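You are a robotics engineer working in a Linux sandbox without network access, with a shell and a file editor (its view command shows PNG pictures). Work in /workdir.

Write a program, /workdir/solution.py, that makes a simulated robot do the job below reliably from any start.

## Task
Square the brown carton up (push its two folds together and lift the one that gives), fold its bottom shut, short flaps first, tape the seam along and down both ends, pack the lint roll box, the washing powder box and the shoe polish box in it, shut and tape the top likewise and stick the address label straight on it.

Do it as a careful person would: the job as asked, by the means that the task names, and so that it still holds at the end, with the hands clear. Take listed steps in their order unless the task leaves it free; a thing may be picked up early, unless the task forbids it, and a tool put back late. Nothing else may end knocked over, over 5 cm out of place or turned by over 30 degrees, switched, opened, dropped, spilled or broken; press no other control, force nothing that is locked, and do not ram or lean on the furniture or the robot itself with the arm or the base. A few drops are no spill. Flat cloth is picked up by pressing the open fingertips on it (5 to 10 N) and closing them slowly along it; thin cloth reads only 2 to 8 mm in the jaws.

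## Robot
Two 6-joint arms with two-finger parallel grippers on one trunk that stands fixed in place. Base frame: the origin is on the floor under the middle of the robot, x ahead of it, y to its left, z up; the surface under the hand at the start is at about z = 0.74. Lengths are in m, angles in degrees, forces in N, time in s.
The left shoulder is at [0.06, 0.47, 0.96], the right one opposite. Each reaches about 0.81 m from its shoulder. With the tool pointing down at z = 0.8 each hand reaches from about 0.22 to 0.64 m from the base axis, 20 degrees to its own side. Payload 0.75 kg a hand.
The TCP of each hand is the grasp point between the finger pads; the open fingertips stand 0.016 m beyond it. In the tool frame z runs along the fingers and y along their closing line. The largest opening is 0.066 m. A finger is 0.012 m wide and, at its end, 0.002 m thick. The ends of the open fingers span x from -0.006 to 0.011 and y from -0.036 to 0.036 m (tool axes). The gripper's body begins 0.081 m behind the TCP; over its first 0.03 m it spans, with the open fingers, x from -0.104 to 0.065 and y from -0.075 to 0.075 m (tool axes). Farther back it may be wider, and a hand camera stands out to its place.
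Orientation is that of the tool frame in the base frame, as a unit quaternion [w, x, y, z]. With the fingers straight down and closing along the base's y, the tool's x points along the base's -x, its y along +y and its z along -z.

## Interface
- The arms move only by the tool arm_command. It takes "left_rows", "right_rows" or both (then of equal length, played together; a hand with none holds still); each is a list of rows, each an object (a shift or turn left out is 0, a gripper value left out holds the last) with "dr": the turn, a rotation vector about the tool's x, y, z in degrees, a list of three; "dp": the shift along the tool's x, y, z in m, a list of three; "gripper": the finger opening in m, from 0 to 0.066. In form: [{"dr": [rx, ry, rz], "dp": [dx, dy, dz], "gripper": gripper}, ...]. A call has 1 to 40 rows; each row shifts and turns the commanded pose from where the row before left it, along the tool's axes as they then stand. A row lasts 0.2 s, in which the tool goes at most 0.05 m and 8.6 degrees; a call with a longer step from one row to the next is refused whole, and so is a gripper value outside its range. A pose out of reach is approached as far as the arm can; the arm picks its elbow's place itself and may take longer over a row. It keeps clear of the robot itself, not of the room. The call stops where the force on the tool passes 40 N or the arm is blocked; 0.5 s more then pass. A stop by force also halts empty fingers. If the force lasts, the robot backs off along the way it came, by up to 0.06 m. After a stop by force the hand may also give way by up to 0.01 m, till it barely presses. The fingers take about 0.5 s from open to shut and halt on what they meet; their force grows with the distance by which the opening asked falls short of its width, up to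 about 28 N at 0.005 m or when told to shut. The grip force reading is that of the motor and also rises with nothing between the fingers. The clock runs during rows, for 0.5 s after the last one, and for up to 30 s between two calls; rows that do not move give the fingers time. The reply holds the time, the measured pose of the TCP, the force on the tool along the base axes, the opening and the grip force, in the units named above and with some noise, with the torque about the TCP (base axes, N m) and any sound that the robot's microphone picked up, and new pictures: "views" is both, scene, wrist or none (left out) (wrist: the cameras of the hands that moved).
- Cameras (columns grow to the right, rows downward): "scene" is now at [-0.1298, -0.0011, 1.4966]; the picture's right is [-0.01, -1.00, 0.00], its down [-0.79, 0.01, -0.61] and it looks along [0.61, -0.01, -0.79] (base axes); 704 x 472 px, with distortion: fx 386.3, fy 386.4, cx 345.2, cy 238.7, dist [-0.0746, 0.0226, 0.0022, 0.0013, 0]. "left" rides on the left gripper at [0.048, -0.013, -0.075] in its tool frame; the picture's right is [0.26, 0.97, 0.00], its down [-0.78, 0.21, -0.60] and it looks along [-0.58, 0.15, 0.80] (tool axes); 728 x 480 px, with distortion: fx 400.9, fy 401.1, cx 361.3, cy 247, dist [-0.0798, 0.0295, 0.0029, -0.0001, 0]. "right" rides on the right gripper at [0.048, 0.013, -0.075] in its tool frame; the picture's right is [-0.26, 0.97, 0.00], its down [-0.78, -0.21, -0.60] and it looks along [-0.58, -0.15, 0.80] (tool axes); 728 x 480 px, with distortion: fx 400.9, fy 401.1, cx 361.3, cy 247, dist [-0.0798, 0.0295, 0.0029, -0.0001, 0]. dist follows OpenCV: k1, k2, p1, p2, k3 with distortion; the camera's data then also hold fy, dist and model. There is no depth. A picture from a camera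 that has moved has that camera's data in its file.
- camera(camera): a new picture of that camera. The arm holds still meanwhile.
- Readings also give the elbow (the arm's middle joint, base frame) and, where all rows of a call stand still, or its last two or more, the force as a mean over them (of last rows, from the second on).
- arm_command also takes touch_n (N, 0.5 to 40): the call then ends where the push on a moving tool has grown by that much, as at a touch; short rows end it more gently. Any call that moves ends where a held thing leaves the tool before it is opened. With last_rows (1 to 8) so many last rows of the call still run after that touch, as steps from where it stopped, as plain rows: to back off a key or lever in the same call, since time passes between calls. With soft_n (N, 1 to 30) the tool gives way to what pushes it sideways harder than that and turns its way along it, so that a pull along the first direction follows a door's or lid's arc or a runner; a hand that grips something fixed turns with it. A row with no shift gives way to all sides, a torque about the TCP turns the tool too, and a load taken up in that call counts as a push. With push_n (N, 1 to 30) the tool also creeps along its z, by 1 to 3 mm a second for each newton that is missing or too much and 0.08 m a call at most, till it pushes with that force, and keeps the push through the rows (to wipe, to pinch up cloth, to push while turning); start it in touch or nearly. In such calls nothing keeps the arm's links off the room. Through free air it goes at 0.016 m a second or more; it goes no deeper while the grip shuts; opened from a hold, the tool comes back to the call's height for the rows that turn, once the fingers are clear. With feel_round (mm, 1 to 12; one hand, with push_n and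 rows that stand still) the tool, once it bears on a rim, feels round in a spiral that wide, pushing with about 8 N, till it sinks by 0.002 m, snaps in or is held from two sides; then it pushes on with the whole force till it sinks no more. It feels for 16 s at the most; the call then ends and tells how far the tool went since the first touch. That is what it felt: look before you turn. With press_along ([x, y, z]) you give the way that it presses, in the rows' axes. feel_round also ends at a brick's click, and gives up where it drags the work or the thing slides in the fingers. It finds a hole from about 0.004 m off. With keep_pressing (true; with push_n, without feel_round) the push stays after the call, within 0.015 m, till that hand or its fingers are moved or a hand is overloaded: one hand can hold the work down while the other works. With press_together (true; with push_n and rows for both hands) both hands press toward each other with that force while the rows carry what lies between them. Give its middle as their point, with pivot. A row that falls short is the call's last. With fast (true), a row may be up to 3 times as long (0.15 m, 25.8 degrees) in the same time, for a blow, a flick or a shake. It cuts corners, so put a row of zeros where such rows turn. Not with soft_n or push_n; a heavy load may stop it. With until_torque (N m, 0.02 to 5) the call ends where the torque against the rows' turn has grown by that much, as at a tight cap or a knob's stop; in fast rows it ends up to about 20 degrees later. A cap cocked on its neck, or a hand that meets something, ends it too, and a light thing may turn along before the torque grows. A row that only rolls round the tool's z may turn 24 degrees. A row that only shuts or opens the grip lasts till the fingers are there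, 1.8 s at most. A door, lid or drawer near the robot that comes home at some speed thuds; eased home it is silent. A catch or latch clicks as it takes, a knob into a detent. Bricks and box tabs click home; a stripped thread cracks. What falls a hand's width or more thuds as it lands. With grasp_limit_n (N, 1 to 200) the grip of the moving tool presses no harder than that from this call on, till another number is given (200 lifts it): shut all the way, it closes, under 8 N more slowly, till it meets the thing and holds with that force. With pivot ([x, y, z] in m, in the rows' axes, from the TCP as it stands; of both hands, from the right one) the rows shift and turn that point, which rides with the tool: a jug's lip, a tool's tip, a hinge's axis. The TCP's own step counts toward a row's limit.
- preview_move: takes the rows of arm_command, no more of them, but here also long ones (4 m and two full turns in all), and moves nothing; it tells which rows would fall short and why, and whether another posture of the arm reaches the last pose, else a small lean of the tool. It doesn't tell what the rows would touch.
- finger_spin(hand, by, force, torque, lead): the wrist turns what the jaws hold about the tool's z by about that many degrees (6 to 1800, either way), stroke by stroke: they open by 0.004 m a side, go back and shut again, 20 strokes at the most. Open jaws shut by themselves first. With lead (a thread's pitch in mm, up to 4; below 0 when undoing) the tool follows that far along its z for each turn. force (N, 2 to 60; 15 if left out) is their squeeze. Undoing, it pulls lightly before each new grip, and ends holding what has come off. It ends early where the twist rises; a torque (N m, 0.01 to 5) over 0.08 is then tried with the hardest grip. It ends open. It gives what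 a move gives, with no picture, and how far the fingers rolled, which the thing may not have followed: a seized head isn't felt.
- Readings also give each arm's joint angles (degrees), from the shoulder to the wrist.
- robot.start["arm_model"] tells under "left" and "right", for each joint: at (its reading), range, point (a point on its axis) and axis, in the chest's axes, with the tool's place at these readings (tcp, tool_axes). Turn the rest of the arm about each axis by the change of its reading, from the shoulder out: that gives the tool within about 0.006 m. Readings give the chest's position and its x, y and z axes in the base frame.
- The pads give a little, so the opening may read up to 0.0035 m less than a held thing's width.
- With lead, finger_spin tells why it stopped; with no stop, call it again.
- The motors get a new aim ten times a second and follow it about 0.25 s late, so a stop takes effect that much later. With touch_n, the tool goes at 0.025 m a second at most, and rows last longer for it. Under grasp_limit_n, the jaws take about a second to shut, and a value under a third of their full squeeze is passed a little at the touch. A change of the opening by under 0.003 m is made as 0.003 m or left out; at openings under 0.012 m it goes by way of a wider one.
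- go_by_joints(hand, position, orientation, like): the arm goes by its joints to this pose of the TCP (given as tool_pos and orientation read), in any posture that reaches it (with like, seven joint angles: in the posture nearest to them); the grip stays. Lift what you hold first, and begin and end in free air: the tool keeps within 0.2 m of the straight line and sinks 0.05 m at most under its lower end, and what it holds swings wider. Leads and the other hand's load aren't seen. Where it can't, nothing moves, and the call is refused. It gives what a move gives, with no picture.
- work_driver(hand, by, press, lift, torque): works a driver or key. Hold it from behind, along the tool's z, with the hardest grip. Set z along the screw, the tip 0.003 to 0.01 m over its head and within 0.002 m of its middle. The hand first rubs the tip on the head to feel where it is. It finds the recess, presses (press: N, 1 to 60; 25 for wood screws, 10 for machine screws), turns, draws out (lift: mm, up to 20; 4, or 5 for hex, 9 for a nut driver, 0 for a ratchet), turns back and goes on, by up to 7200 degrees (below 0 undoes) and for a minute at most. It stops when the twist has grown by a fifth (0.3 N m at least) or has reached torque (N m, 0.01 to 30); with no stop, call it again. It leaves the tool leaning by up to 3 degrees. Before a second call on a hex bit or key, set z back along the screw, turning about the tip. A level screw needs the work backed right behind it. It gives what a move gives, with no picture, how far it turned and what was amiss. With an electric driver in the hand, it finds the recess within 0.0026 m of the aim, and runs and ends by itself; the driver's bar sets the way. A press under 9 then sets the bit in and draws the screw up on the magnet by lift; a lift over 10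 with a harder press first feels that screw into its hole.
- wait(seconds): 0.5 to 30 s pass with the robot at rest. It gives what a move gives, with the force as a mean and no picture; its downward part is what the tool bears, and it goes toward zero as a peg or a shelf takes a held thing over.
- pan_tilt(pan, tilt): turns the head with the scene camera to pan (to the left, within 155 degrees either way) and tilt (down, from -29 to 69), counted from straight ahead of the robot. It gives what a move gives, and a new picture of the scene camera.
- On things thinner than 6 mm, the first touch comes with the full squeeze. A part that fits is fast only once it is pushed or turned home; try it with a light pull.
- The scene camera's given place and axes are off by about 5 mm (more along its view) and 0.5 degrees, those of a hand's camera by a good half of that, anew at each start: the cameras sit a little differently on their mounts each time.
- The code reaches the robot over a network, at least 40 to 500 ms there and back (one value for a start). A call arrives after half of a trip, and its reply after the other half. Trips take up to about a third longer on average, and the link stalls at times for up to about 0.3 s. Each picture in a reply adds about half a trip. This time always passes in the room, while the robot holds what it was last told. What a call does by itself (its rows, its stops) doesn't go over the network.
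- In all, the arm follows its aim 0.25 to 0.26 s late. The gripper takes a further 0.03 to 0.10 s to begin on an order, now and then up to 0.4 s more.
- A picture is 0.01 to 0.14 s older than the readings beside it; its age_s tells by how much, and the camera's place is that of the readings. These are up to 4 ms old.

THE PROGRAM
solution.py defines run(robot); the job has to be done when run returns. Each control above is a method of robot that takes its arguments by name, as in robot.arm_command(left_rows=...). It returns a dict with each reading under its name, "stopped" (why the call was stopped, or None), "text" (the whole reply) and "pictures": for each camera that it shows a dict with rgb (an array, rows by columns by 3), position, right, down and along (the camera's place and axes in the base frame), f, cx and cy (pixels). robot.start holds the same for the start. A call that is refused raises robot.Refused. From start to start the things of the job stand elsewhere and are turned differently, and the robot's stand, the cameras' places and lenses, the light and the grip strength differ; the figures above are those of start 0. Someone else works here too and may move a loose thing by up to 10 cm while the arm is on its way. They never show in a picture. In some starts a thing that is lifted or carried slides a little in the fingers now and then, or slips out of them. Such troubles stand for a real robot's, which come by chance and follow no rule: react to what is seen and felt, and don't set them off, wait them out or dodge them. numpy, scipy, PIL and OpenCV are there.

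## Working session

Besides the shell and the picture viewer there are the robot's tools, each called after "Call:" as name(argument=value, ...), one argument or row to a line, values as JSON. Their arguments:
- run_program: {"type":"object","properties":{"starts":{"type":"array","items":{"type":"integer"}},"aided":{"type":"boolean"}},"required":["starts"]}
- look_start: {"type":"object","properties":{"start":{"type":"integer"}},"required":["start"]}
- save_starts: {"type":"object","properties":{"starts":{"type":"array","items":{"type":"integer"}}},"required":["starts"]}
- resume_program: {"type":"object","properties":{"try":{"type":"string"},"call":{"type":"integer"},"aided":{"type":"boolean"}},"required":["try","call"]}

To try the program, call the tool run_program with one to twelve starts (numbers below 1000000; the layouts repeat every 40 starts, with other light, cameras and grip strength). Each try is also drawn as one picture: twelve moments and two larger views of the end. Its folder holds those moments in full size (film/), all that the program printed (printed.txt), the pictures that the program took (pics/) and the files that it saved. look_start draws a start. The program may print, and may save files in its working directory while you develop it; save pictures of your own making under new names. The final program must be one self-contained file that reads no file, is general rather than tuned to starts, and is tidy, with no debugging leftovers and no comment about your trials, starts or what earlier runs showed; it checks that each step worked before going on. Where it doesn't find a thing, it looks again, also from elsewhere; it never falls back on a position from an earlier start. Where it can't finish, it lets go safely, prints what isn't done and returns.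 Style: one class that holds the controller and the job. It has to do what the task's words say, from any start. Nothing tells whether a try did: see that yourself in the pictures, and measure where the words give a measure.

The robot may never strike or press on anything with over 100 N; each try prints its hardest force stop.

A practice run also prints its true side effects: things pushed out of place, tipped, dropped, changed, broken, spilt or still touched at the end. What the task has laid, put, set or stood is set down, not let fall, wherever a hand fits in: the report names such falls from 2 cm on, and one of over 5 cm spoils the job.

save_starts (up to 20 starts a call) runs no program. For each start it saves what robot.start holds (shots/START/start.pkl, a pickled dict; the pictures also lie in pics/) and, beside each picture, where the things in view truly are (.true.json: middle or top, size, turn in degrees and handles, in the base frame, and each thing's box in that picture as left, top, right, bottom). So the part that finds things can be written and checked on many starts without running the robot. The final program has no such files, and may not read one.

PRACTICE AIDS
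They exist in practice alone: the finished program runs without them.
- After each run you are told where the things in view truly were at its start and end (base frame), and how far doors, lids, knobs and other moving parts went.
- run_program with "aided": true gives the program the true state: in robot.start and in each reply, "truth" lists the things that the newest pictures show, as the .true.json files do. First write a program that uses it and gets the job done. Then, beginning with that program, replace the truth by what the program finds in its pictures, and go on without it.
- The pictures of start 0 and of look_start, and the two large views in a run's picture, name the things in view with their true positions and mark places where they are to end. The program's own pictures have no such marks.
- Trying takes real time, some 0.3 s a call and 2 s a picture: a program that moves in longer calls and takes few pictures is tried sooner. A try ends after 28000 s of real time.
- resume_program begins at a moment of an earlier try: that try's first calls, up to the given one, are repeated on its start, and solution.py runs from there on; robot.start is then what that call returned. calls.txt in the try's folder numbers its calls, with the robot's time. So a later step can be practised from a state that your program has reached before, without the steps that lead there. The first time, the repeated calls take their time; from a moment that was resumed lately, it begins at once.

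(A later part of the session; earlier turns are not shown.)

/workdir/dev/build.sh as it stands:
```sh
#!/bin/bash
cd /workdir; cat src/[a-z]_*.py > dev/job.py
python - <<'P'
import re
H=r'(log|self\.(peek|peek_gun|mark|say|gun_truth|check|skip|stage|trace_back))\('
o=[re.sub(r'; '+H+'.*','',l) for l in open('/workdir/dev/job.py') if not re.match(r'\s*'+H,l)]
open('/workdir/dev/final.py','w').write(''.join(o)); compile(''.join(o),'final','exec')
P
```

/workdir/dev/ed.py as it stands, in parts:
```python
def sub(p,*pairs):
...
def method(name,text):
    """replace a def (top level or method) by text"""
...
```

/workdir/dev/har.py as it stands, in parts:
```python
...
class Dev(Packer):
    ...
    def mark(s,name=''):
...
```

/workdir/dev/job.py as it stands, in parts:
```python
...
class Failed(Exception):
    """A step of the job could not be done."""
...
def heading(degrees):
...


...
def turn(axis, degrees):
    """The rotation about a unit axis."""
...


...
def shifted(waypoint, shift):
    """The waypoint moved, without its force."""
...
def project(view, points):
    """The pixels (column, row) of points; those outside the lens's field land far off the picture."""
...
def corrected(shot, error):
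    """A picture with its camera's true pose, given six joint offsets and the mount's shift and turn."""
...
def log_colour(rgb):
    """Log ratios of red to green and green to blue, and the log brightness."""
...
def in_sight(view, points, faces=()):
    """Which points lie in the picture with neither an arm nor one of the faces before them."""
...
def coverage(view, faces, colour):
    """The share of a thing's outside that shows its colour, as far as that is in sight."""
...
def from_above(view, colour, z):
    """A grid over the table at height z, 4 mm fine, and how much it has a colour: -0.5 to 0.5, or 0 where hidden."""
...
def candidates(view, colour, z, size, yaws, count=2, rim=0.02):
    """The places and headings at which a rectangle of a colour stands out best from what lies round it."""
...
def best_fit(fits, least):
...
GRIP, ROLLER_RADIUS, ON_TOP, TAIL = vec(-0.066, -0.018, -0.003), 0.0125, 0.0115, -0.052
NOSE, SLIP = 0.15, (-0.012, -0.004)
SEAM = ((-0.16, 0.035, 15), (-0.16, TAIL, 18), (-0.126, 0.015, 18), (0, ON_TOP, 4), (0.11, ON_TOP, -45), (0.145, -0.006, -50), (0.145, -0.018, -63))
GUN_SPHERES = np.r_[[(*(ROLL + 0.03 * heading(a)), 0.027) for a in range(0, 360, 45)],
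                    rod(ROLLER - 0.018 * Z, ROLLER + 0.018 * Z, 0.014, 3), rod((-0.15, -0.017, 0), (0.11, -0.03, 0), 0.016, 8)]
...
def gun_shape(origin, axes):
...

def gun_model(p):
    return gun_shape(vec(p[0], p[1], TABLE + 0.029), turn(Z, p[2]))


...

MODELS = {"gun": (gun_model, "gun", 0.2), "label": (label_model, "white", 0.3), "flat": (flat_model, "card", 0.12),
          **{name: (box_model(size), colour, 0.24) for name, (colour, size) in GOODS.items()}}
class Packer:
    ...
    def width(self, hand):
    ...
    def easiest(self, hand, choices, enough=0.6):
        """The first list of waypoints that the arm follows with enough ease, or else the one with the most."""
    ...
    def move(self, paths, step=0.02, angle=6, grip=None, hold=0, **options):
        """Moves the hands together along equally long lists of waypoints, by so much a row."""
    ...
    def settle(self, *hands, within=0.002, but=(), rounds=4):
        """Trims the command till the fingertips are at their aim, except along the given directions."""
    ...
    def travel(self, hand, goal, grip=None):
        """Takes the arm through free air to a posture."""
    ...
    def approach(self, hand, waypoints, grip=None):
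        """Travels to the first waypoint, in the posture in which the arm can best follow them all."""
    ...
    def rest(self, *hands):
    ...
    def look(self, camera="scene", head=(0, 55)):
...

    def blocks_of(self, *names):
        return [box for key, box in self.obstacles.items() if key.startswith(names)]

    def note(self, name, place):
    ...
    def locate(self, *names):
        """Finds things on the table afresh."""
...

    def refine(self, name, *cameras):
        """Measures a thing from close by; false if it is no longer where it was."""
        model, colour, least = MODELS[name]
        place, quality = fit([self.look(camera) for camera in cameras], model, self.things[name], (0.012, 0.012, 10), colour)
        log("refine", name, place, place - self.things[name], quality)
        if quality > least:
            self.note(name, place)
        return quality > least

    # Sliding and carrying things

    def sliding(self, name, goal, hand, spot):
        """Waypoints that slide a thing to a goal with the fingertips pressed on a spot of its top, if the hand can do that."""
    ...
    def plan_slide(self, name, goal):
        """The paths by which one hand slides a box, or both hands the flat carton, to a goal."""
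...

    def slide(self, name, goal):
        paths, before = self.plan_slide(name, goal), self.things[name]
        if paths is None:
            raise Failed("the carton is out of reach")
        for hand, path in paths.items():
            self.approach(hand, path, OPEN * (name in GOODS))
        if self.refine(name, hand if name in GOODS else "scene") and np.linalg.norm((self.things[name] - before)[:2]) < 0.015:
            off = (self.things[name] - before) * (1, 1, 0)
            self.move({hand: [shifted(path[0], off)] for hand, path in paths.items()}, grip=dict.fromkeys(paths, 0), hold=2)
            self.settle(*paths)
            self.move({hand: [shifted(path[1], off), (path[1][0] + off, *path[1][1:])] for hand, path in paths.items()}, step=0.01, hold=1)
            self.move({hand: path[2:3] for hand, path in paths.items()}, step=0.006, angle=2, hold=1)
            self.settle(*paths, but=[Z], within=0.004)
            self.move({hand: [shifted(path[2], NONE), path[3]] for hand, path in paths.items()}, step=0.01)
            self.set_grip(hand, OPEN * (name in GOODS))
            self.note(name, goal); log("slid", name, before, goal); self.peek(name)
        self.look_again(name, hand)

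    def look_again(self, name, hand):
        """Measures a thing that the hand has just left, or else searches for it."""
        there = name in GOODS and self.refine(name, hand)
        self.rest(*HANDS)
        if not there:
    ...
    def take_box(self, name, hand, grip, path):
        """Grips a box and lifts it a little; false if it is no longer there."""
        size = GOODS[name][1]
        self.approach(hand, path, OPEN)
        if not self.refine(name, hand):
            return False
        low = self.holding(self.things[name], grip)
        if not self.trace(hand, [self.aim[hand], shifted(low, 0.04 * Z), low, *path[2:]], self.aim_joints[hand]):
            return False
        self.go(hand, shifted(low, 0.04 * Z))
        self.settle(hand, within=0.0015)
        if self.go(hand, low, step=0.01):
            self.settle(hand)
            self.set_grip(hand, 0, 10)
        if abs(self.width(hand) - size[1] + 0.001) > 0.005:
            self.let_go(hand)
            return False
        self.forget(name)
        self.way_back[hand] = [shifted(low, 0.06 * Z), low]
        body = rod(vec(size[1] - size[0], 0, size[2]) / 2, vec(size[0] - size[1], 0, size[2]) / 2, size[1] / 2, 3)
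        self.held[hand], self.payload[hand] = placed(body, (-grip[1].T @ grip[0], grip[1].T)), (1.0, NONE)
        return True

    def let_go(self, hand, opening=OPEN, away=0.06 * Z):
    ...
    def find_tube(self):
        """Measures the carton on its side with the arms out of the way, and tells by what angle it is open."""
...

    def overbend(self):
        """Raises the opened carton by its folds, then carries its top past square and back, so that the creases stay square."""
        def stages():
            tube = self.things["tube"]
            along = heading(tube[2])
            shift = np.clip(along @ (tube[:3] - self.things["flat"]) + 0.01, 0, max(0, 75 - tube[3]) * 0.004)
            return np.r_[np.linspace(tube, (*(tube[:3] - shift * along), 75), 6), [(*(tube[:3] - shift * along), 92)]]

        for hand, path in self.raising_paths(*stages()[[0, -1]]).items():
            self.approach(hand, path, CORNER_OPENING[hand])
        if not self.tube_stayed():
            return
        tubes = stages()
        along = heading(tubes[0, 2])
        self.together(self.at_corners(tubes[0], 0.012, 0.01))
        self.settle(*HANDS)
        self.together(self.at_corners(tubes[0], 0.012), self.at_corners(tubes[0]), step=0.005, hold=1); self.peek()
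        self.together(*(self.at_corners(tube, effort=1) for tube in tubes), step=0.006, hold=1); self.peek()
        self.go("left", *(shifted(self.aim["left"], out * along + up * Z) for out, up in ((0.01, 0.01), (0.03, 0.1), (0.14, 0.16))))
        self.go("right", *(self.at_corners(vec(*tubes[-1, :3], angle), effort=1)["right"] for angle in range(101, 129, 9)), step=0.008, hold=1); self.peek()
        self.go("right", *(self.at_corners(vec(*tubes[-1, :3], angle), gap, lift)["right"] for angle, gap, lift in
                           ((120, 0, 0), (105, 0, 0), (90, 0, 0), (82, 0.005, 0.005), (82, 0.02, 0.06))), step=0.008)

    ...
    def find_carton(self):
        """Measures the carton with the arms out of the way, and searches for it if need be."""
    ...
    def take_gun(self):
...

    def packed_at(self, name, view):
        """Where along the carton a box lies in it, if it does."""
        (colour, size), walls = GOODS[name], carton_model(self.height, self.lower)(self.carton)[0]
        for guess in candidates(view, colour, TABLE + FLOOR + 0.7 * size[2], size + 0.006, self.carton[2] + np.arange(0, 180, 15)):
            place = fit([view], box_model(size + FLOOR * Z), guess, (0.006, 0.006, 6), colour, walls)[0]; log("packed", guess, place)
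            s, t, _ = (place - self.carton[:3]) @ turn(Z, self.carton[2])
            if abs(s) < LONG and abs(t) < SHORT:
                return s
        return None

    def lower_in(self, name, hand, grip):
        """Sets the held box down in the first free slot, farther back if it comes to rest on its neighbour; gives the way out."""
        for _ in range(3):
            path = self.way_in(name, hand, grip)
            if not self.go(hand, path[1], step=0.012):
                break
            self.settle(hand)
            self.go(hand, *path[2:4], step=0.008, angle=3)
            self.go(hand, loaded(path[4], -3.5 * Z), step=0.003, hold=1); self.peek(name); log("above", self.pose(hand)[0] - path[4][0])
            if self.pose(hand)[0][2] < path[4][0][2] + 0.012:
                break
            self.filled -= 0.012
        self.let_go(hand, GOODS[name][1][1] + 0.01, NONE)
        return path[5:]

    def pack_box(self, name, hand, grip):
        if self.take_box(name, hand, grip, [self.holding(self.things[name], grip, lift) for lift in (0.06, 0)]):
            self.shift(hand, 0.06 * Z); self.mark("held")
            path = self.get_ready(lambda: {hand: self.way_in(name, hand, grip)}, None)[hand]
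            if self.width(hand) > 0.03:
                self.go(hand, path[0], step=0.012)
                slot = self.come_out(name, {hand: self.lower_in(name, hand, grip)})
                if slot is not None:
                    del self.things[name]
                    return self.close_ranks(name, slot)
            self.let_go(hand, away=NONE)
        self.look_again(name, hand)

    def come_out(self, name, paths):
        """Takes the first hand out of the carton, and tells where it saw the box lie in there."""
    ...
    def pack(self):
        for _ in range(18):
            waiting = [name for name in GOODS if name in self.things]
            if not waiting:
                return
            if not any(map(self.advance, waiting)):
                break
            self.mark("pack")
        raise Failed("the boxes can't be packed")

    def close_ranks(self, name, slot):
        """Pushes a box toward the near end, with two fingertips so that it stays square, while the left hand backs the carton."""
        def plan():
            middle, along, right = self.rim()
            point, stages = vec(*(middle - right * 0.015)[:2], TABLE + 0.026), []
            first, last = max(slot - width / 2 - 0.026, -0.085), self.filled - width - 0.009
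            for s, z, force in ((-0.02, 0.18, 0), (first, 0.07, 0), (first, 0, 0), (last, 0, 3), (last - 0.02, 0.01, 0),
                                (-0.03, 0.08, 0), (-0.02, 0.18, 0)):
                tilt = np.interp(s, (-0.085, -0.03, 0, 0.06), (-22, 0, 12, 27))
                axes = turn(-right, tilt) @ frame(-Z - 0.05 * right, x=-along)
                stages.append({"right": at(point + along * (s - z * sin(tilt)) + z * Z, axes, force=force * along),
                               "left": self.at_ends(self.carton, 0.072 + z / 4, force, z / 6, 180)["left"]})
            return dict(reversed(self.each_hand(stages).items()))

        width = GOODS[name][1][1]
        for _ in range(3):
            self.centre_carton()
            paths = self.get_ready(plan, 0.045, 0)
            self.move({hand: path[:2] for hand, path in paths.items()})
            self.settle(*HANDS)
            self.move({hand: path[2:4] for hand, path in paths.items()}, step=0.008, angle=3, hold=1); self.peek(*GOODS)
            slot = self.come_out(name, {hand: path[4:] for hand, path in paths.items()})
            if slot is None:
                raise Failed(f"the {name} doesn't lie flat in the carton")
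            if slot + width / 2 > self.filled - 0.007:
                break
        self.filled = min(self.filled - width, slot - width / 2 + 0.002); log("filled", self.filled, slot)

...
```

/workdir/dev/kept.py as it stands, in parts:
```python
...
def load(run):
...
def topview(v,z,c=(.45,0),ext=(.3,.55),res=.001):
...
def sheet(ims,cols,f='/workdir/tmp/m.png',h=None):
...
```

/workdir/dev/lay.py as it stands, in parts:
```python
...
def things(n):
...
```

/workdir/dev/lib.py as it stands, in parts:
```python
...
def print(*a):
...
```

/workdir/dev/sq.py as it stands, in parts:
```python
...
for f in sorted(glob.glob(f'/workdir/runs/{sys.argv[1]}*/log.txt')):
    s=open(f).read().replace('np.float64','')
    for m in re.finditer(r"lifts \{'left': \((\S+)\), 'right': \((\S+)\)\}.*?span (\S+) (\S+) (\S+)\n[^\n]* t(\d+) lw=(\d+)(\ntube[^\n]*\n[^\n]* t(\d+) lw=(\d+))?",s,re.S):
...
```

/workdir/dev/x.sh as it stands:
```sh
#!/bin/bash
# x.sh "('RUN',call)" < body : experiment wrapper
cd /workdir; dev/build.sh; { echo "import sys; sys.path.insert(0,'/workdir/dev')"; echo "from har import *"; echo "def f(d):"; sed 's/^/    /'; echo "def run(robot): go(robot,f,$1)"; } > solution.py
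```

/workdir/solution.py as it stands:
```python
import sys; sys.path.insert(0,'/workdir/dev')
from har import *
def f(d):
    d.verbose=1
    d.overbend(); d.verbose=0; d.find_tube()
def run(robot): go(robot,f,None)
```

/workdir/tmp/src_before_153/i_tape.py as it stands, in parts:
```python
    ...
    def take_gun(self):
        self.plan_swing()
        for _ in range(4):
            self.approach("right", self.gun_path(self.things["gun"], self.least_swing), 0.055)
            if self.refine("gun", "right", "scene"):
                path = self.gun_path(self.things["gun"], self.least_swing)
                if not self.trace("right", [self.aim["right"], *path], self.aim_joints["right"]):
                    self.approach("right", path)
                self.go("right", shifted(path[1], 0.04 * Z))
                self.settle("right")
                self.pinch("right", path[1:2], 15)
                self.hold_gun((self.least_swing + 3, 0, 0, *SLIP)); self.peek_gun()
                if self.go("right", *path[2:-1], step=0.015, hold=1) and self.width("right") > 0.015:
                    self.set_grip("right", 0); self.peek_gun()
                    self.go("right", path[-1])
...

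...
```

```bash
cd /workdir/dev; ls -la ../runs/152_start51/kept.pkl; cat > f1.py <<'E'
from off import *
K=load('152_start51'); ims=[]
for i,(n,s,t,e,(c,th,w)) in enumerate(K):
    if n>314 and s['camera']!='scene' and len(ims)<6:
        v=corrected(s,e[s['camera']]); v['colour']=log_colour(v['rgb'])-w[s['camera']]
        T=t['lint roll box']; true=vec(*T['centre'][:2],T['yaw']+90); g=th['lint roll box']
        if np.linalg.norm(v['place'][:2]-true[:2])>.25: continue
        m,col,_=MODELS['lint roll box']
        p,q=fit([v],m,g,(.012,.012,10),col); p2,q2=fit([v],m,true,(.004,.004,3),col)
        print(i,n,s['camera'],'true',true,'guess',g,'fit',p,round(q,2),round(coverage(v,m(p)[0],col),2),'from true',p2,round(q2,2),round(coverage(v,m(p2)[0],col),2))
        im=v['rgb'].copy()
        for pp,cc in((p,(255,0,0)),(true,(0,255,255))):
            for a,b in m(pp)[1]: cv2.polylines(im,[project(v,np.linspace(a,b,6)).astype(np.int32)],False,cc,1)
        ims.append(im)
sheet(ims[:4],2,h=330)
E
python f1.py
```

```text
-rw-r--r-- 1 agent agent 33395826 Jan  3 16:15 ../runs/152_start51/kept.pkl
48 318 left true [  0.61    0.091 224.   ] guess [ 0.6096  0.0835 41.4192] fit [ 0.6252  0.1012 43.0377] 0.32 0.31 from true [  0.6148   0.0914 223.2766] 0.33 0.57
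49 319 left true [  0.61    0.091 224.   ] guess [ 0.6252  0.1012 43.0377] fit [ 0.627   0.1029 43.1787] 0.34 0.62 from true [  0.6156   0.0922 223.2798] 0.33 0.49
50 326 left true [  0.61    0.091 224.   ] guess [ 0.627   0.1029 43.1787] fit [ 0.6341  0.1097 43.5881] 0.23 0.5 from true [  0.6122   0.0888 224.0459] 0.26 0.26
51 327 left true [  0.61    0.091 224.   ] guess [ 0.627   0.1029 43.1787] fit [ 0.634   0.1097 43.8957] 0.23 0.5 from true [  0.6134   0.0898 224.1733] 0.28 0.27
53 333 left true [  0.61    0.091 224.   ] guess [ 0.6099  0.0836 40.9571] fit [ 0.6263  0.1026 43.2371] 0.34 0.62 from true [  0.6111   0.088  223.7301] 0.32 0.6
54 334 left true [  0.61    0.091 224.   ] guess [ 0.6263  0.1026 43.2371] fit [ 0.6303  0.1062 43.0578] 0.35 0.36 from true [  0.6107   0.0878 223.4045] 0.33 0.49
```

View /workdir/tmp/m.png

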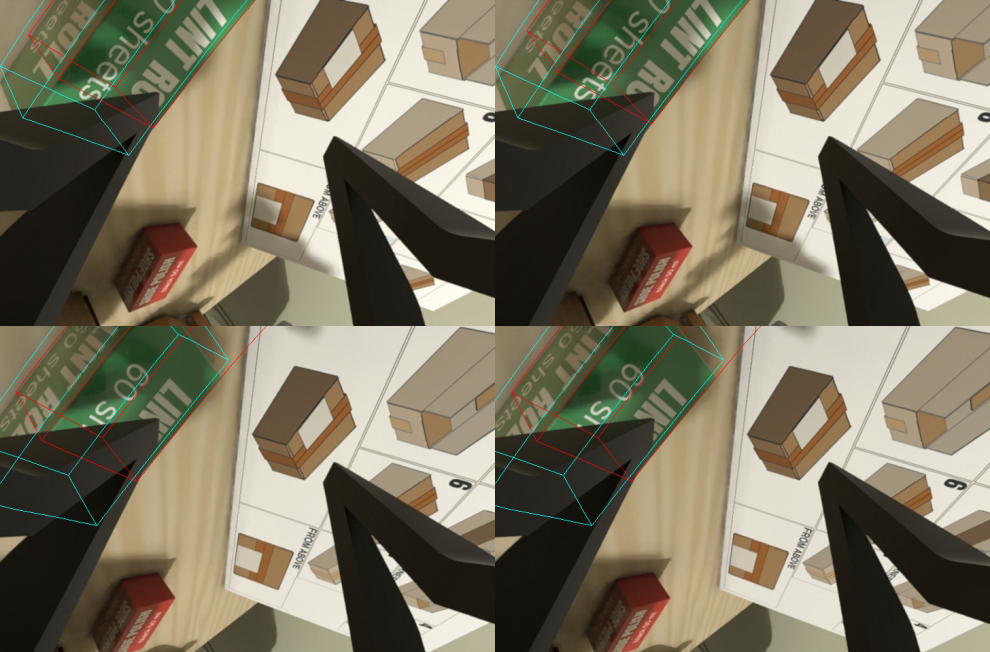

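```bash
cd /workdir; cat > tmp/e1.py <<'E'
import sys; sys.path.insert(0,'/workdir/dev')
from ed import *
method('refine','''
    def refine(self, name, *cameras):
        """Measures a thing from close by; false if it is no longer where it was."""
        (model, colour, least), before = MODELS[name], self.things[name]
        views = [self.look(camera) for camera in cameras]
        fits = [fit(views, model, before + 0.012 * shift, (0.012, 0.012, 10), colour) for shift in (NONE, X, -X, Y, -Y)]
        place, quality = max(fits, key=lambda found: found[1] - 2 * np.linalg.norm((found[0] - before)[:2]))
        log("refine", name, place, place - before, quality)
        if quality > least:
            self.note(name, place)
        return quality > least
''')
method('slide','''
    def slide(self, name, goal):
        paths, before = self.plan_slide(name, goal), self.things[name]
        if paths is None:
            raise Failed("the carton is out of reach")
        for hand, path in paths.items():
            self.approach(hand, path, 0)
        if not self.refine(name, "scene") or np.linalg.norm((self.things[name] - before)[:2]) > 0.015:
            self.look_again(name)
            if np.linalg.norm((self.things[name] - before)[:2]) > 0.015:
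                return
            for hand, path in paths.items():
                self.approach(hand, path)
        self.move({hand: [shifted(path[1], 0.015 * Z)] for hand, path in paths.items()})
        self.settle(*paths)
        self.move({hand: [shifted(path[1], NONE), path[1]] for hand, path in paths.items()}, step=0.008, hold=1)
        self.move({hand: path[2:3] for hand, path in paths.items()}, step=0.006, angle=2, hold=1)
        self.settle(*paths, but=[Z], within=0.004)
        self.move({hand: [shifted(path[2], NONE), path[3]] for hand, path in paths.items()}, step=0.01)
        self.note(name, goal); log("slid", name, before, goal)
        self.look_again(name); self.say(name)
''')
method('look_again','''
    def look_again(self, name, hand=None):
        """Measures a thing with the camera of a hand that has just let it go, or else searches for it."""
        there = hand and self.refine(name, hand)
        self.rest(*HANDS)
        if not there:
            self.locate(name)
''')
sub('f_','''        if self.go(hand, low, step=0.01):
''','''        if self.go(hand, shifted(low, 0.028 * Z)) and self.go(hand, low, step=0.005, touch_n=22):
''','''        if abs(self.width(hand) - size[1] + 0.001) > 0.005:
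''','''        if not size[2] - 0.006 < self.width(hand) < size[1] + 0.004:
''')
method('packed_at','''
    def packed_at(self, name):
        """Where along the carton a box lies in it, if it does."""
        colour, size = GOODS[name]
        self.find_carton()
        grid, like = from_above(self.look(), colour, TABLE + FLOOR + size[2])
        s, t, _ = ((grid[like > 0] - self.carton[:3]) @ turn(Z, self.carton[2])).T
        s = s[(np.abs(s) < LONG) & (np.abs(t) < SHORT)]; log("packed", name, len(s), len(s) and np.percentile(s, (8, 92))); self.say(name)
        return np.percentile(s, (8, 92)).mean() if len(s) > 25 else None
''')
method('come_out','')
sub('j_','''                slot = self.come_out(name, {hand: self.lower_in(name, hand, grip)})
''','''                self.lower_in(name, hand, grip)
                slot = self.packed_at(name)
''','''        return path[5:]
''','''        self.go(hand, *path[5:-1], step=0.008, angle=4)
        self.go(hand, path[-1])
''','on its neighbour; gives the way out.','on its neighbour.',
'''            slot = self.come_out(name, {hand: path[4:] for hand, path in paths.items()})
''','''            self.move({hand: path[4:-1] for hand, path in paths.items()}, step=0.008, angle=4)
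            self.move({hand: path[-1:] for hand, path in paths.items()})
            slot = self.packed_at(name)
''','''            if not any(map(self.advance, waiting)):
                break
''','''            if not any(map(self.advance, waiting)):
                self.rest(*HANDS)
                self.locate(*waiting)
                if not any(map(self.advance, waiting)):
                    break
''')
sub('g_','def overbend(self):','def overbend(self, end):','for angle in range(101, 129, 9))','for angle in np.linspace(100, end, 5))',
'''        for _ in range(4):
            self.overbend()
            if abs(self.find_tube() - 90) < 18:
''','''        for end, within in ((130, 16), (136, 20), (140, 25), (140, 28)):
            self.overbend(end)
            if abs(self.find_tube() - 90) < within:
''','(90, 0, 0), (82, 0.005, 0.005), (82, 0.02, 0.06)','(92, 0.003, 0.003), (92, 0.025, 0.06)')
E
python tmp/e1.py; cat src/i_tape.py
```

```text
    # Taping

    def gun_path(self, place, swing, slip=0.0):
        """Waypoints that take the lying gun by its handle and raise it about its nose, till it has that swing in the jaws."""
        nose, last = vec(*place[:2], TABLE) + turn(Z, place[2]) @ vec(NOSE, GRIP[1], 0), (105 - swing) / 1.5

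        def raised(share, side, yaw, slew):
            axes = turn(Z, place[2] + slew * share)
            return at(nose + axes @ turn(Y, last * share) @ vec(GRIP[0] + slip - NOSE, 0, GRIP[2] + 0.029), axes @ turn(Z, yaw)
                      @ turn(X, side * (1 - share)) @ turn(Y, 15 - 0.5 * last * share) @ DOWN @ turn(Z, 180), NONE)

        arcs = [[raised(share, *(way * vec(*choice))) for share in np.linspace(0, 1, 5)]
                for choice in ((0, 0, 0), (0, 0, 12), (3, 2, 14), (6, 3, 16)) for way in (1, -1)]
        back = -0.04 * heading(place[2])
        return self.easiest("right", [[shifted(arc[0], 0.08 * Z), *arc, shifted(arc[-1], 0.12 * Z + back)] for arc in arcs], 0.3)

    def hold_gun(self, pose):
        self.gun = vec(*pose)
        origin, axes = gun_in_hand(self.gun)
        self.held["right"], self.payload["right"] = placed(GUN_SPHERES, (origin, axes)), (4.0, origin + axes @ vec(0.02, -0.01, 0))

    def dangling(self, pitch):
        """The waypoint at which the gun hangs beside the carton, in line with the seam."""
        return at(vec(0.45, -0.45, 1.1), sloping(heading(self.carton[2] - 90), pitch), NONE)

    def measure_gun(self):
        """Finds how the gun sits in the jaws; false if it isn't there."""
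        place, axes, _ = self.pose("right")

        def model(p):
            origin, turned = gun_in_hand(p)
            return gun_shape(place + axes @ origin, axes @ turned)

        views = [self.look(head=(-15, 45)), self.look("left")]
        views[1]["arms"][0] = self.spheres("left", self.joints("left"), OPEN + 0.02)
        pose, quality = max((fit(views, model, (self.gun[0] + swing, 0, 0, self.gun[3], 0), (5, 3, 3, 0.008, 0.003), "gun")
                             for swing in (0, -8, 8)), key=lambda found: found[1])
        log("gun", pose, quality); self.gun_truth()
        if quality > 0.2:
            self.hold_gun(pose)
        return quality > 0.2

    def take_gun(self):
        self.plan_swing()
        for _ in range(4):
            self.approach("right", self.gun_path(self.things["gun"], self.least_swing), 0.055)
            if self.refine("gun", "right", "scene"):
                path = self.gun_path(self.things["gun"], self.least_swing)
                if not self.trace("right", [self.aim["right"], *path], self.aim_joints["right"]):
                    self.approach("right", path)
                self.go("right", shifted(path[1], 0.04 * Z))
                self.settle("right")
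                self.pinch("right", path[1:2], 15)
                self.hold_gun((self.least_swing + 3, 0, 0, *SLIP)); self.peek_gun()
                if self.go("right", *path[2:-1], step=0.015, hold=1) and self.width("right") > 0.015:
                    self.set_grip("right", 0); self.peek_gun()
                    self.go("right", path[-1])
                    self.forget("gun")
                    return self.approach("right", [self.dangling(90), self.dangling(55)])
                self.gun = None
                self.let_go("right", 0.055)
            self.rest("right")
            place = self.find_gun(self.look(head=(-20, 48)))
            if place is not None:
                self.note("gun", place)
        raise Failed("the tape gun can't be picked up")

    def plan_swing(self):
        """The less the gun is swung in the jaws, the firmer they hold it: finds the least that lets the arm reach the whole seam."""
        for self.least_swing in range(28, 50, 3):
            self.gun = vec(self.least_swing, 0, 0, *SLIP)
            if any(self.ease("right", path) > 0.4 for path in self.trace("right", [self.rolling(*stage) for stage in SEAM])):
                break
        self.gun = None; log("least swing", self.least_swing)

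    def put_gun_back(self):
        place = self.things["gun"]
        path = self.gun_path(place, self.gun[0], self.gun[3])[::-1]
        self.go("right", self.dangling(55), self.dangling(90))
        self.approach("right", path)
        self.go("right", *path[1:-1], step=0.012, hold=1); self.peek('red tape gun')
        self.let_go("right", 0.055, 0.09 * Z)
        self.note("gun", place)
        self.gun = None

    def rolling(self, s, z, lean, push=0.0, press=0.0):
        """The waypoint with the roller's axis at s along the seam and z over it, and the gun leaning back.

        A push along the seam turns the gun a little in the jaws. In the air and at the near end it is canted to spare the arm."""
        middle, along, _ = self.rim()
        pose = self.gun + vec(0, np.interp(lean, (0, 20), (1, 0)) - 1.3 * push, 0, 0, 0)
        cant = max(0, self.least_swing - pose[0] + np.interp(lean, (-50, -33), (7, 0)) + np.interp(z, (0.015, 0.035), (0, 12)))
        origin, axes = gun_in_hand(pose)
        upright = frame(heading(self.carton[2] + 90), x=along * sin(lean) - Z * cos(lean))
        return at(middle + s * along + z * Z, upright @ turn(Y, cant) @ axes.T, origin + axes @ ROLLER, push * along - press * Z)

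    def roll(self, *stages):
        """Runs the roller through stages; true if tape was heard to come off the roll."""
        self.heard.clear()
        self.go("right", *(self.rolling(*stage) for stage in stages), step=0.008, angle=3, hold=1)
        self.peek_gun()
        return "rip" in "".join(self.heard)

    def roller_lead(self):
        """How far the roller has run ahead of its aim, as it does when it loses what it bears on."""
        origin, axes = gun_in_hand(self.gun)
        roller = origin + axes @ ROLLER
        lead = self.point("right", roller) - self.aim["right"][0] - self.aim["right"][1] @ roller
        log("lead", lead @ self.rim()[1], lead[2])
        return lead

    def steadying(self):
        """Waypoints on which the left hand holds the carton down beside the seam."""
        middle, along, right = self.rim()
        hold = at(middle + 0.04 * along - 0.055 * right, sloping(heading(self.carton[2] + 124), 42), vec(0.011, 0, 0.016), -19 * Z)
        return [shifted(hold, 0.04 * Z), shifted(hold, NONE), hold]

    def tape_far_end(self):
        """Sticks the tape's end to the far wall and rolls it up over the edge."""
        wall, along = -LONG - ROLLER_RADIUS, self.rim()[1]
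        self.roll((-0.16, TAIL, 18))
        self.settle("right")
        for push in (4.8, 5.4, 6.6):
            self.roll((wall - 0.005, TAIL, 18), (wall, TAIL, 18, push))
            wall += np.clip(self.roller_lead() @ along, -0.008, 0.008)
            if self.roll((wall, TAIL, 18, push), (wall, -0.016, 18, push), (wall, -0.009, 18, 3.6)):
                break
        else:
            raise Failed("the tape doesn't take on the far end")
        on_wall = self.roller_lead()
        for z in (0.006, 0.012, 0.018, 0.024):
            self.roll((wall, z, 18, 3.2))
            if (self.roller_lead() - on_wall) @ along > 0.013:
                break
        for s, rise in ((-0.088, 0.01), (-0.08, 0.016), (-0.072, 0.024)):
            self.roll((s - 0.006, z + rise, 18), (s, ON_TOP, 18, 0.5, 1), (s, ON_TOP, 18, 0.5, 8))
            lead = self.roller_lead()
            if min(lead @ along, lead[2]) > -0.01:
                return
            self.roll((wall, z + rise, 18))
        raise Failed("the roller doesn't get onto the carton")

    def tape_near_end(self):
        """Rolls the tape over the near edge and down the wall, and tips the gun so that its blade cuts it."""
        wall, sink = LONG + ROLLER_RADIUS, np.clip(self.roller_lead()[2], -0.012, 0.006)
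        below, tail = sink - 0.018, sink + TAIL
        for s in wall + np.arange(-3, 4) * 0.008:
            self.roll((s, ON_TOP + sink, -45, 0, 6))
            if self.roller_lead()[2] < -0.007:
                break
        lean = next((lean for lean in (-67, -65, -63, -61) if any(self.room("right", path, ignore=["carton"]).min() > 0.01 for path in self.trace(
            "right", [self.rolling(s + 0.018, below, lean), self.rolling(wall, tail, lean, -4.8)]))), -59)
        self.roll((s + 0.018, sink - 0.006, -50), (s + 0.018, below, lean))
        self.settle("right", but=[self.rim()[1]], rounds=2)
        self.roll((wall, below, lean, -4.8))
        self.roll((wall, tail, lean, -4.8))
        self.roll((wall + 0.05, tail + 0.006, -32))
        self.go("right", *(self.rolling(*stage) for stage in ((wall + 0.05, 0.04, -32), (0, 0.07, 0), (-0.17, 0.04, 5))))

    def lay_tape(self):
        """Lays one strip up the far end, along the seam and down the near end."""
        self.carton_stayed(0.03)
        self.go("right", self.dangling(55), self.rolling(-0.16, 0.035, 15), hold=2)
        if not self.measure_gun():
            raise Failed("the tape gun is not in the hand")
        self.tape_far_end()
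        self.roll((-0.035, ON_TOP, 18, 0.5, 8.5)); self.mark("half")
        self.lift_off("left", 0.04)
        path = self.steadying()
        self.approach("left", path, 0)
        self.go("left", *path[1:], step=0.008)
        self.roll((0, ON_TOP, 4, 0.5, 8.5), (0.04, ON_TOP, -13, 0.5, 8), (0.065, ON_TOP, -26, 0.5, 7.5)); self.mark("edge")
        self.tape_near_end()
        self.lift_off("left")

    def tape_share(self, view, first, last, offsets):
        """The share of a line along the seam or down an end where tape shows, against the bare card on both sides."""
        right = self.rim()[2]

        def tint(offset):
            return sample(view["colour"], project(view, np.linspace(first, last, 20) + offset * right))[:, :2].sum(1)

        return np.mean(np.max([tint(offset) for offset in offsets], 0) - np.median([tint(-0.058), tint(0.058)]) > 0.18)

    def taped(self):
        """Whether the flaps stay shut and tape shows all along the seam and down both ends."""
        self.rest(*HANDS)
        view, fits = self.look(), []
        for angle in (90, 50):
            self.carton[6:] = angle
            fits.append(self.fit_carton(view, search=not fits or fits[0][1] < 0.25))
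        self.carton = best_fit(fits, -1)
        self.find_carton()
        if self.carton[6] < 90:
            return False
        (middle, along, _), near, out = self.rim(), self.look(), heading(self.carton[2] + 165)
        self.approach("right", [at(middle - LONG * along + 0.1 * out + 0.01 * Z, frame(-0.2 * out - Z, x=out))], OPEN)
        shares = [self.tape_share(near, middle - 0.104 * along, middle + 0.104 * along, [offset]) for offset in (-0.005, 0.005)]
        shares += [self.tape_share(view, edge - 0.008 * Z, edge - 0.036 * Z, (-0.015, 0, 0.015))
                   for view, edge in ((near, middle + LONG * along), (self.look("right"), middle - LONG * along))]
        log("tape", np.array(shares))
        return min(shares) > 0.85

    def tape(self):
        for attempt in range(3):
            if attempt:
                if np.any(np.abs(self.carton[:3] - self.shutting_place()) > (0.025, 0.025, 6)):
                    self.lift_across(self.shutting_place())
                    self.find_carton()
                self.hold_shut()
            self.take_gun(); self.mark("ready")
            self.lay_tape()
            self.put_gun_back()
            if self.taped():
                return
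        raise Failed("the tape doesn't cover the seam and both ends")
```

```bash
cd /workdir; grep -E "^gun|T gun|least|STAGE|heard|Stopped|DROP" runs/152_start52/log.txt | grep -v rip | sed -E 's/roller s,t,z.*C \[[^]]*\]//' | cut -c1-190; echo; grep -h -E "^gun" runs/152_*/log.txt runs/142_*/log.txt | cut -c1-60 | paste - -; tail -12 runs/142_start45/log.txt | cut -c1-190
```

```text
== mark 86 STAGE1 t=152
== mark 148 STAGE2 t=300
== mark 162 STAGE3 t=332
== mark 249 STAGE4 t=529
least swing 31
gun [35.478  1.937  0.245 -0.009 -0.003] 0.467163754436338
#297 r [ 0.548 -0.264  1.155] e[0 4 3] F[-7 -2 -8] w0.022 q[ 13  12  64  27  71 -36] heard: snap
GUN DROPPED ['heard: snap']
== mark 302 DROPPED t=658
Stopped: the tape gun has slipped from the hand. Not done: tape the bottom, turn it over, pack the boxes, fold the top, tape the top, stick the label on

gun [36.101  0.024 -1.437 -0.01  -0.   ] 0.39602476017312466	gun [35.478  1.937  0.245 -0.009 -0.003] 0.467163754436338
gun [34.888 -0.144 -0.115 -0.013 -0.005] 0.4599558467699149	gun [32.985 -1.11   0.191 -0.014 -0.006] 0.4580473737402411
gun [34.416 -2.517 -2.744 -0.014 -0.006] 0.4338014429215418	gun [34.334 -1.89  -1.89  -0.011 -0.006] 0.4504040304596581
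gun [29.873 -1.145 -1.275 -0.013  0.003] 0.25829032380475414	gun [35.128  3.933 -2.889 -0.013 -0.006] 0.10453286809148887
gun [34.495  0.37   1.411 -0.009 -0.003] 0.35283513116368403	gun [34.265  3.288 -0.697 -0.009 -0.001] 0.48192226452346276
gun [34.36  -0.071  0.303 -0.011 -0.003] 0.45674695491316836	gun [34.37   1.36  -0.825 -0.01  -0.004] 0.4838699606657762
gun [35.55   0.24   0.213 -0.013 -0.006] 0.4829048412816448	gun [32.684 -1.141  0.292 -0.019 -0.007] 0.4541547820681352
refine gun [ 0.361 -0.523  1.08 ] [-0.013 -0.     2.534] 0.4494797145721649
pinch 0.022
#653 r [ 0.364 -0.541  1.041] e[-2  1 -9] F[ 2 -1  2] w0.000 q[-16 -18 110   3  76 161] stopped in row 1 (right hand): the held thing left the tool; the commanded pose is now the measured on
astray [-15.568 -17.559 110.088   3.336  75.728 161.379] [  2.936   6.684  73.949   0.     99.366 -41.321]
== mark 655 ready t=1195
stayed [  0.392  -0.145 134.257   0.125  90.     90.     90.     90.   ] 0.4739096773331814
#656 T KB=90 KT=90 carton:[0.445, -0.089, 0.792] y-46 t90 fB=90 fT=90 lB=90 lT=90 lw=89 rB=90 rT=96
gun [35.128  3.933 -2.889 -0.013 -0.006] 0.10453286809148887
#659 T gun sw -73.7 play -26.6 grip [ 0.376 -0.176 -0.159] roller s,t,z [-0.242  0.151 -0.001] lean -32 C [ 0.39  -0.142] -46.0 90 w0.0 N16 F3.8,-1.4 e [ 0 -2 -7]
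Stopped: the tape gun is not in the hand. Not done: tape the top, stick the label on
lay_tape < tape < work
== mark 659 FAILED t=1200
```

```bash
cd /workdir; cat > tmp/e1.py <<'E'
import sys; sys.path.insert(0,'/workdir/dev')
from ed import *
method('gun_model','''
def lying_gun(p, lie):
    """The origin and axes of the gun on the table; its lie is its roll from hub up."""
    pitch, height = LIES[lie]
    return vec(p[0], p[1], TABLE + height), turn(Z, p[2]) @ turn(Y, -pitch) @ turn(X, lie)


def gun_model(lie):
    return lambda p: gun_shape(*lying_gun(p, lie))
''')
sub('c_','MODELS = {"gun": (gun_model,','MODELS = {"gun": (gun_model(0),','NOSE, SLIP = 0.15, (-0.012, -0.004)\n','NOSE, SLIP = 0.15, (-0.012, -0.004)\nLIES = {0: (0, 0.029), 180: (0, 0.029), 90: (7, 0.046), -90: (21, 0.051)}\n')
sub('e_','gun_model,','gun_model(0),')
method('views','''
    def views(self, hands=HANDS):
        """Pictures of the table, from ever more places; only the given hands move for them."""
        yield self.look()
        self.rest(*hands)
        for head in ((0, 55), (20, 48), (-25, 48)):
            yield self.look(head=head)
        for hand in hands:
            for q in SURVEY[[7, 4, 1]]:
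                self.travel(hand, q)
                yield self.look(hand)
            self.rest(hand)
''')
sub('e_','''    def blocks_of(self''','''    def find_fallen_gun(self):
        """The place and the lie of the gun, however it has landed."""
        for view in itertools.chain([self.look(head=(-25, 48))], self.views(["right"])):
            fits = []
            for spot, lie in itertools.product(candidates(view, "gun", TABLE + 0.05, (0.1, 0.08), range(0, 180, 30), 3), LIES):
                guesses = ((*(spot - lying_gun((0, 0, yaw), lie)[1] @ ROLL)[:2], yaw) for yaw in range(-180, 180, 20))
                rough = [fit([view], gun_model(lie), guess, (0.02, 0.02, 12), "gun", scales=(1, 0.4)) for guess in guesses]
                place, quality = fit([view], gun_model(lie), best_fit(rough, -1), (0.008, 0.008, 6), "gun")
                if in_sight(view, np.concatenate(gun_model(lie)(place)[0])).mean() > 0.6:
                    fits.append(((place, lie), quality))
            log("fallen", *sorted(fits, key=lambda f: -f[1])[:3]); self.say("red tape gun")
            if best_fit(fits, 0.25):
                return best_fit(fits, 0.25)
        raise Failed("the tape gun is lost")

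    def blocks_of(self''')
method('gun_path','''
    def gun_path(self, place, swing, slip=0.0, spin=180):
        """Waypoints that take the lying gun by its handle and raise it about its nose, till it has that swing in the jaws."""
        nose, last = vec(*place[:2], TABLE) + turn(Z, place[2]) @ vec(NOSE, GRIP[1], 0), (105 - swing) / 1.5

        def raised(share, side, yaw, slew):
            axes = turn(Z, place[2] + slew * share)
            return at(nose + axes @ turn(Y, last * share) @ vec(GRIP[0] + slip - NOSE, 0, GRIP[2] + 0.029), axes @ turn(Z, yaw)
                      @ turn(X, side * (1 - share)) @ turn(Y, 15 - 0.5 * last * share) @ DOWN @ turn(Z, spin), NONE)

        arcs = [[raised(share, *(way * vec(*choice))) for share in np.linspace(0, 1, 5)]
                for choice in ((0, 0, 0), (0, 0, 12), (3, 2, 14), (6, 3, 16)) for way in (1, -1)]
        back = -0.04 * heading(place[2])
        return self.easiest("right", [[shifted(arc[0], 0.08 * Z), *arc, shifted(arc[-1], 0.12 * Z + back)] for arc in arcs], 0.3)
''')
E
python tmp/e1.py; dev/x.sh None <<'E'
d.spy=0
d.take_gun(); d.mark('ready')
d.gun=None; d.let_go('right',0.055,NONE); d.rest('right')
t=time.time(); log(d.find_fallen_gun(),time.time()-t); log(d.truth['red tape gun']); d.mark('dropped')
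E
```

```text
(no output)
```

Call:
resume_program(
  try="152_start52",
  call=249,
  aided=true,
)

```text
start 52: the program ran to its end; ended at 583 s after 29 calls; force stops 0; side effects: post gun on the floor; post carton back bottom is still touched; post carton front bottom is still touched; picture: runs/159_start52/film.png
truly, at the start (base frame, m): lint roll box middle [0.571, 0.127, 0.763], turned -180.0 degrees; brown carton inside top [0.319, 0.12, 0.818], turned -86.0 degrees; washing powder box middle [0.596, -0.016, 0.76], turned -50.0 degrees; shoe polish box middle [0.501, -0.204, 0.758], turned -110.0 degrees; address label middle [0.523, 0.283, 0.815], turned -98.0 degrees; brown carton left wall middle [0.361, 0.158, 0.748], turned to 2.0 degrees (shut 90.0, open 0.0); brown carton left top flap middle [0.446, 0.163, 0.748], turned to 0.0 degrees (shut 90.0, open 0.0); brown carton left bottom flap middle [0.276, 0.152, 0.748], turned to 0.0 degrees (shut 90.0, open 0.0); brown carton back bottom flap middle [0.285, -0.033, 0.751], turned to 0.0 degrees (shut 90.0, open 0.0); brown carton front top flap middle [0.452, 0.129, 0.742], turned to 0.0 degrees (shut 90.0, open 0.0); brown carton front bottom flap middle [0.275, 0.117, 0.742], turned to 0.0 degrees (shut 90.0, open 0.0); label feeder middle [0.548, 0.28, 0.777], turned -98.0 degrees; brown carton back wall middle [0.373, -0.027, 0.751], turned to 178.0 degrees (shut 90.0, open 0.0); brown carton back top flap middle [0.462, -0.021, 0.751], turned to 0.0 degrees (shut 90.0, open 0.0); twin castor middle [0.505, 0.532, 0.784], turned -90.0 degrees
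truly, at the end (base frame, m): brown carton middle [0.336, -0.166, 0.866], turned -40.0 degrees; lint roll box middle [0.571, 0.127, 0.763], turned -180.0 degrees; shoe polish box middle [0.597, -0.217, 0.758], turned 143.0 degrees; address label middle [0.523, 0.283, 0.815], turned -98.0 degrees; brown carton left bottom flap middle [0.329, -0.06, 0.913], turned to 90.0 degrees (shut 90.0, open 0.0); brown carton front bottom flap middle [0.361, -0.137, 0.917], turned to 90.3 degrees (shut 90.0, open 0.0); brown carton back bottom flap middle [0.411, -0.078, 0.917], turned to 90.3 degrees (shut 90.0, open 0.0); brown carton left wall middle [0.3, -0.036, 0.866], turned to 89.7 degrees (shut 90.0, open 0.0); brown carton back wall middle [0.436, -0.049, 0.866], turned to 90.3 degrees (shut 90.0, open 0.0); brown carton right bottom flap middle [0.443, -0.155, 0.907], turned to 99.5 degrees (shut 90.0, open 0.0); brown carton left top flap middle [0.3, -0.036, 0.782], turned to 0.0 degrees (shut 90.0, open 0.0); brown carton front top flap middle [0.336, -0.166, 0.778], turned to 0.3 degrees (shut 90.0, open 0.0); brown carton back top flap middle [0.435, -0.049, 0.778], turned to 0.4 degrees (shut 90.0, open 0.0); brown carton right wall middle [0.471, -0.18, 0.866], turned to 89.7 degrees (shut 90.0, open 0.0); brown carton right top flap middle [0.471, -0.18, 0.782], turned to 0.0 degrees (shut 90.0, open 0.0); label feeder middle [0.548, 0.28, 0.777], turned -98.0 degrees
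truly, parts that move: brown carton left wall turns from 90 (shut) to 0 (open) degrees: 2 at the start, 2 to 135 on the way, 89.7 at the end; brown carton left top flap turns from 90 (shut) to 0 (open) degrees: 0 at the start, 0 to 0 on the way, 0 at the end; brown carton left bottom flap turns from 90 (shut) to 0 (open) degrees: 0 at the start, -13.6 to 100.1 on the way, 90 at the end; brown carton back bottom flap turns from 90 (shut) to 0 (open) degrees: 0 at the start, -10.1 to 90.3 on the way, 90.3 at the end; brown carton front top flap turns from 90 (shut) to 0 (open) degrees: 0 at the start, -1.4 to 2.2 on the way, 0.3 at the end; brown carton front bottom flap turns from 90 (shut) to 0 (open) degrees: 0 at the start, 0 to 90.9 on the way, 90.3 at the end; brown carton back wall turns from 90 (shut) to 0 (open) degrees: 178 at the start, 45 to 178 on the way, 90.3 at the end; brown carton back top flap turns from 90 (shut) to 0 (open) degrees: 0 at the start, -0.7 to 2.9 on the way, 0.4 at the end
```

```bash
cd /workdir; tail -12 runs/159*/log.txt | sed -E 's/ q\[[^]]*\]//g; s/np.float64//g; s/array//g' | cut -c1-360
```

```text
#272 T KB=90 carton:[0.336, -0.166, 0.866] y-40 t90 fB=90 gun:[0.486, -0.347, 0.769] y-6 t0 lB=90 lw=90 rB=100
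fallen
#273 T KB=90 carton:[0.336, -0.166, 0.866] y-40 t90 fB=90 gun:[0.486, -0.347, 0.769] y-6 t0 lB=90 lw=90 rB=100
fallen
#274 T KB=90 carton:[0.336, -0.166, 0.866] y-40 t90 fB=90 gun:[0.486, -0.347, 0.769] y-6 t0 lB=90 lw=90 rB=100
fallen
#275 T KB=90 carton:[0.336, -0.166, 0.866] y-40 t90 fB=90 gun:[0.486, -0.347, 0.769] y-6 t0 lB=90 lw=90 rB=100
fallen ((([   0.62 ,   -0.213, -168.934]), -90), (0.3120040131157945)) ((([   0.58 ,   -0.216, -164.598]), 180), (0.17042847645548528)) ((([  0.609,  -0.246, 157.439]), 90), (0.12835204504892478))
#278 T KB=90 carton:[0.336, -0.166, 0.866] y-40 t90 fB=90 gun:[0.486, -0.347, 0.769] y-6 t0 lB=90 lw=90 rB=100
(([   0.62 ,   -0.213, -168.934]), -90) 19.23782968521118
{'name': 'red tape gun', 'centre': [0.486, -0.347, 0.769], 'size': [0.307, 0.125, 0.058], 'yaw': -6.0, 'tilt': 0, 'foot_top_z': [0.74, 0.798], 'handles': [[0.391, -0.353, 0.769]]}
== mark 278 dropped t=582
```

```bash
cd /workdir/dev; cat > f1.py <<'E'
from off import *
ims=[]
for r in ['159_start52','153_start42','153_start49','153_start50','153_start54','152_start53']:
    K=load(r)
    i=[i for i,k in enumerate(K) if k[1]['camera']=='scene'][1]
    n,s,t,e,_=K[i]; v=corrected(s,e['scene'])
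    im=topview(v,TABLE,c=(.45,-.35),ext=(.35,.4),res=.0025)
    for y in (-.4,-.5,-.6): cv2.line(im,(int((.05-y)/.0025),0),(int((.05-y)/.0025),30),(0,255,255))
    ims.append(im)
sheet(ims,3)
E
python f1.py
```

```text
(no output)
```

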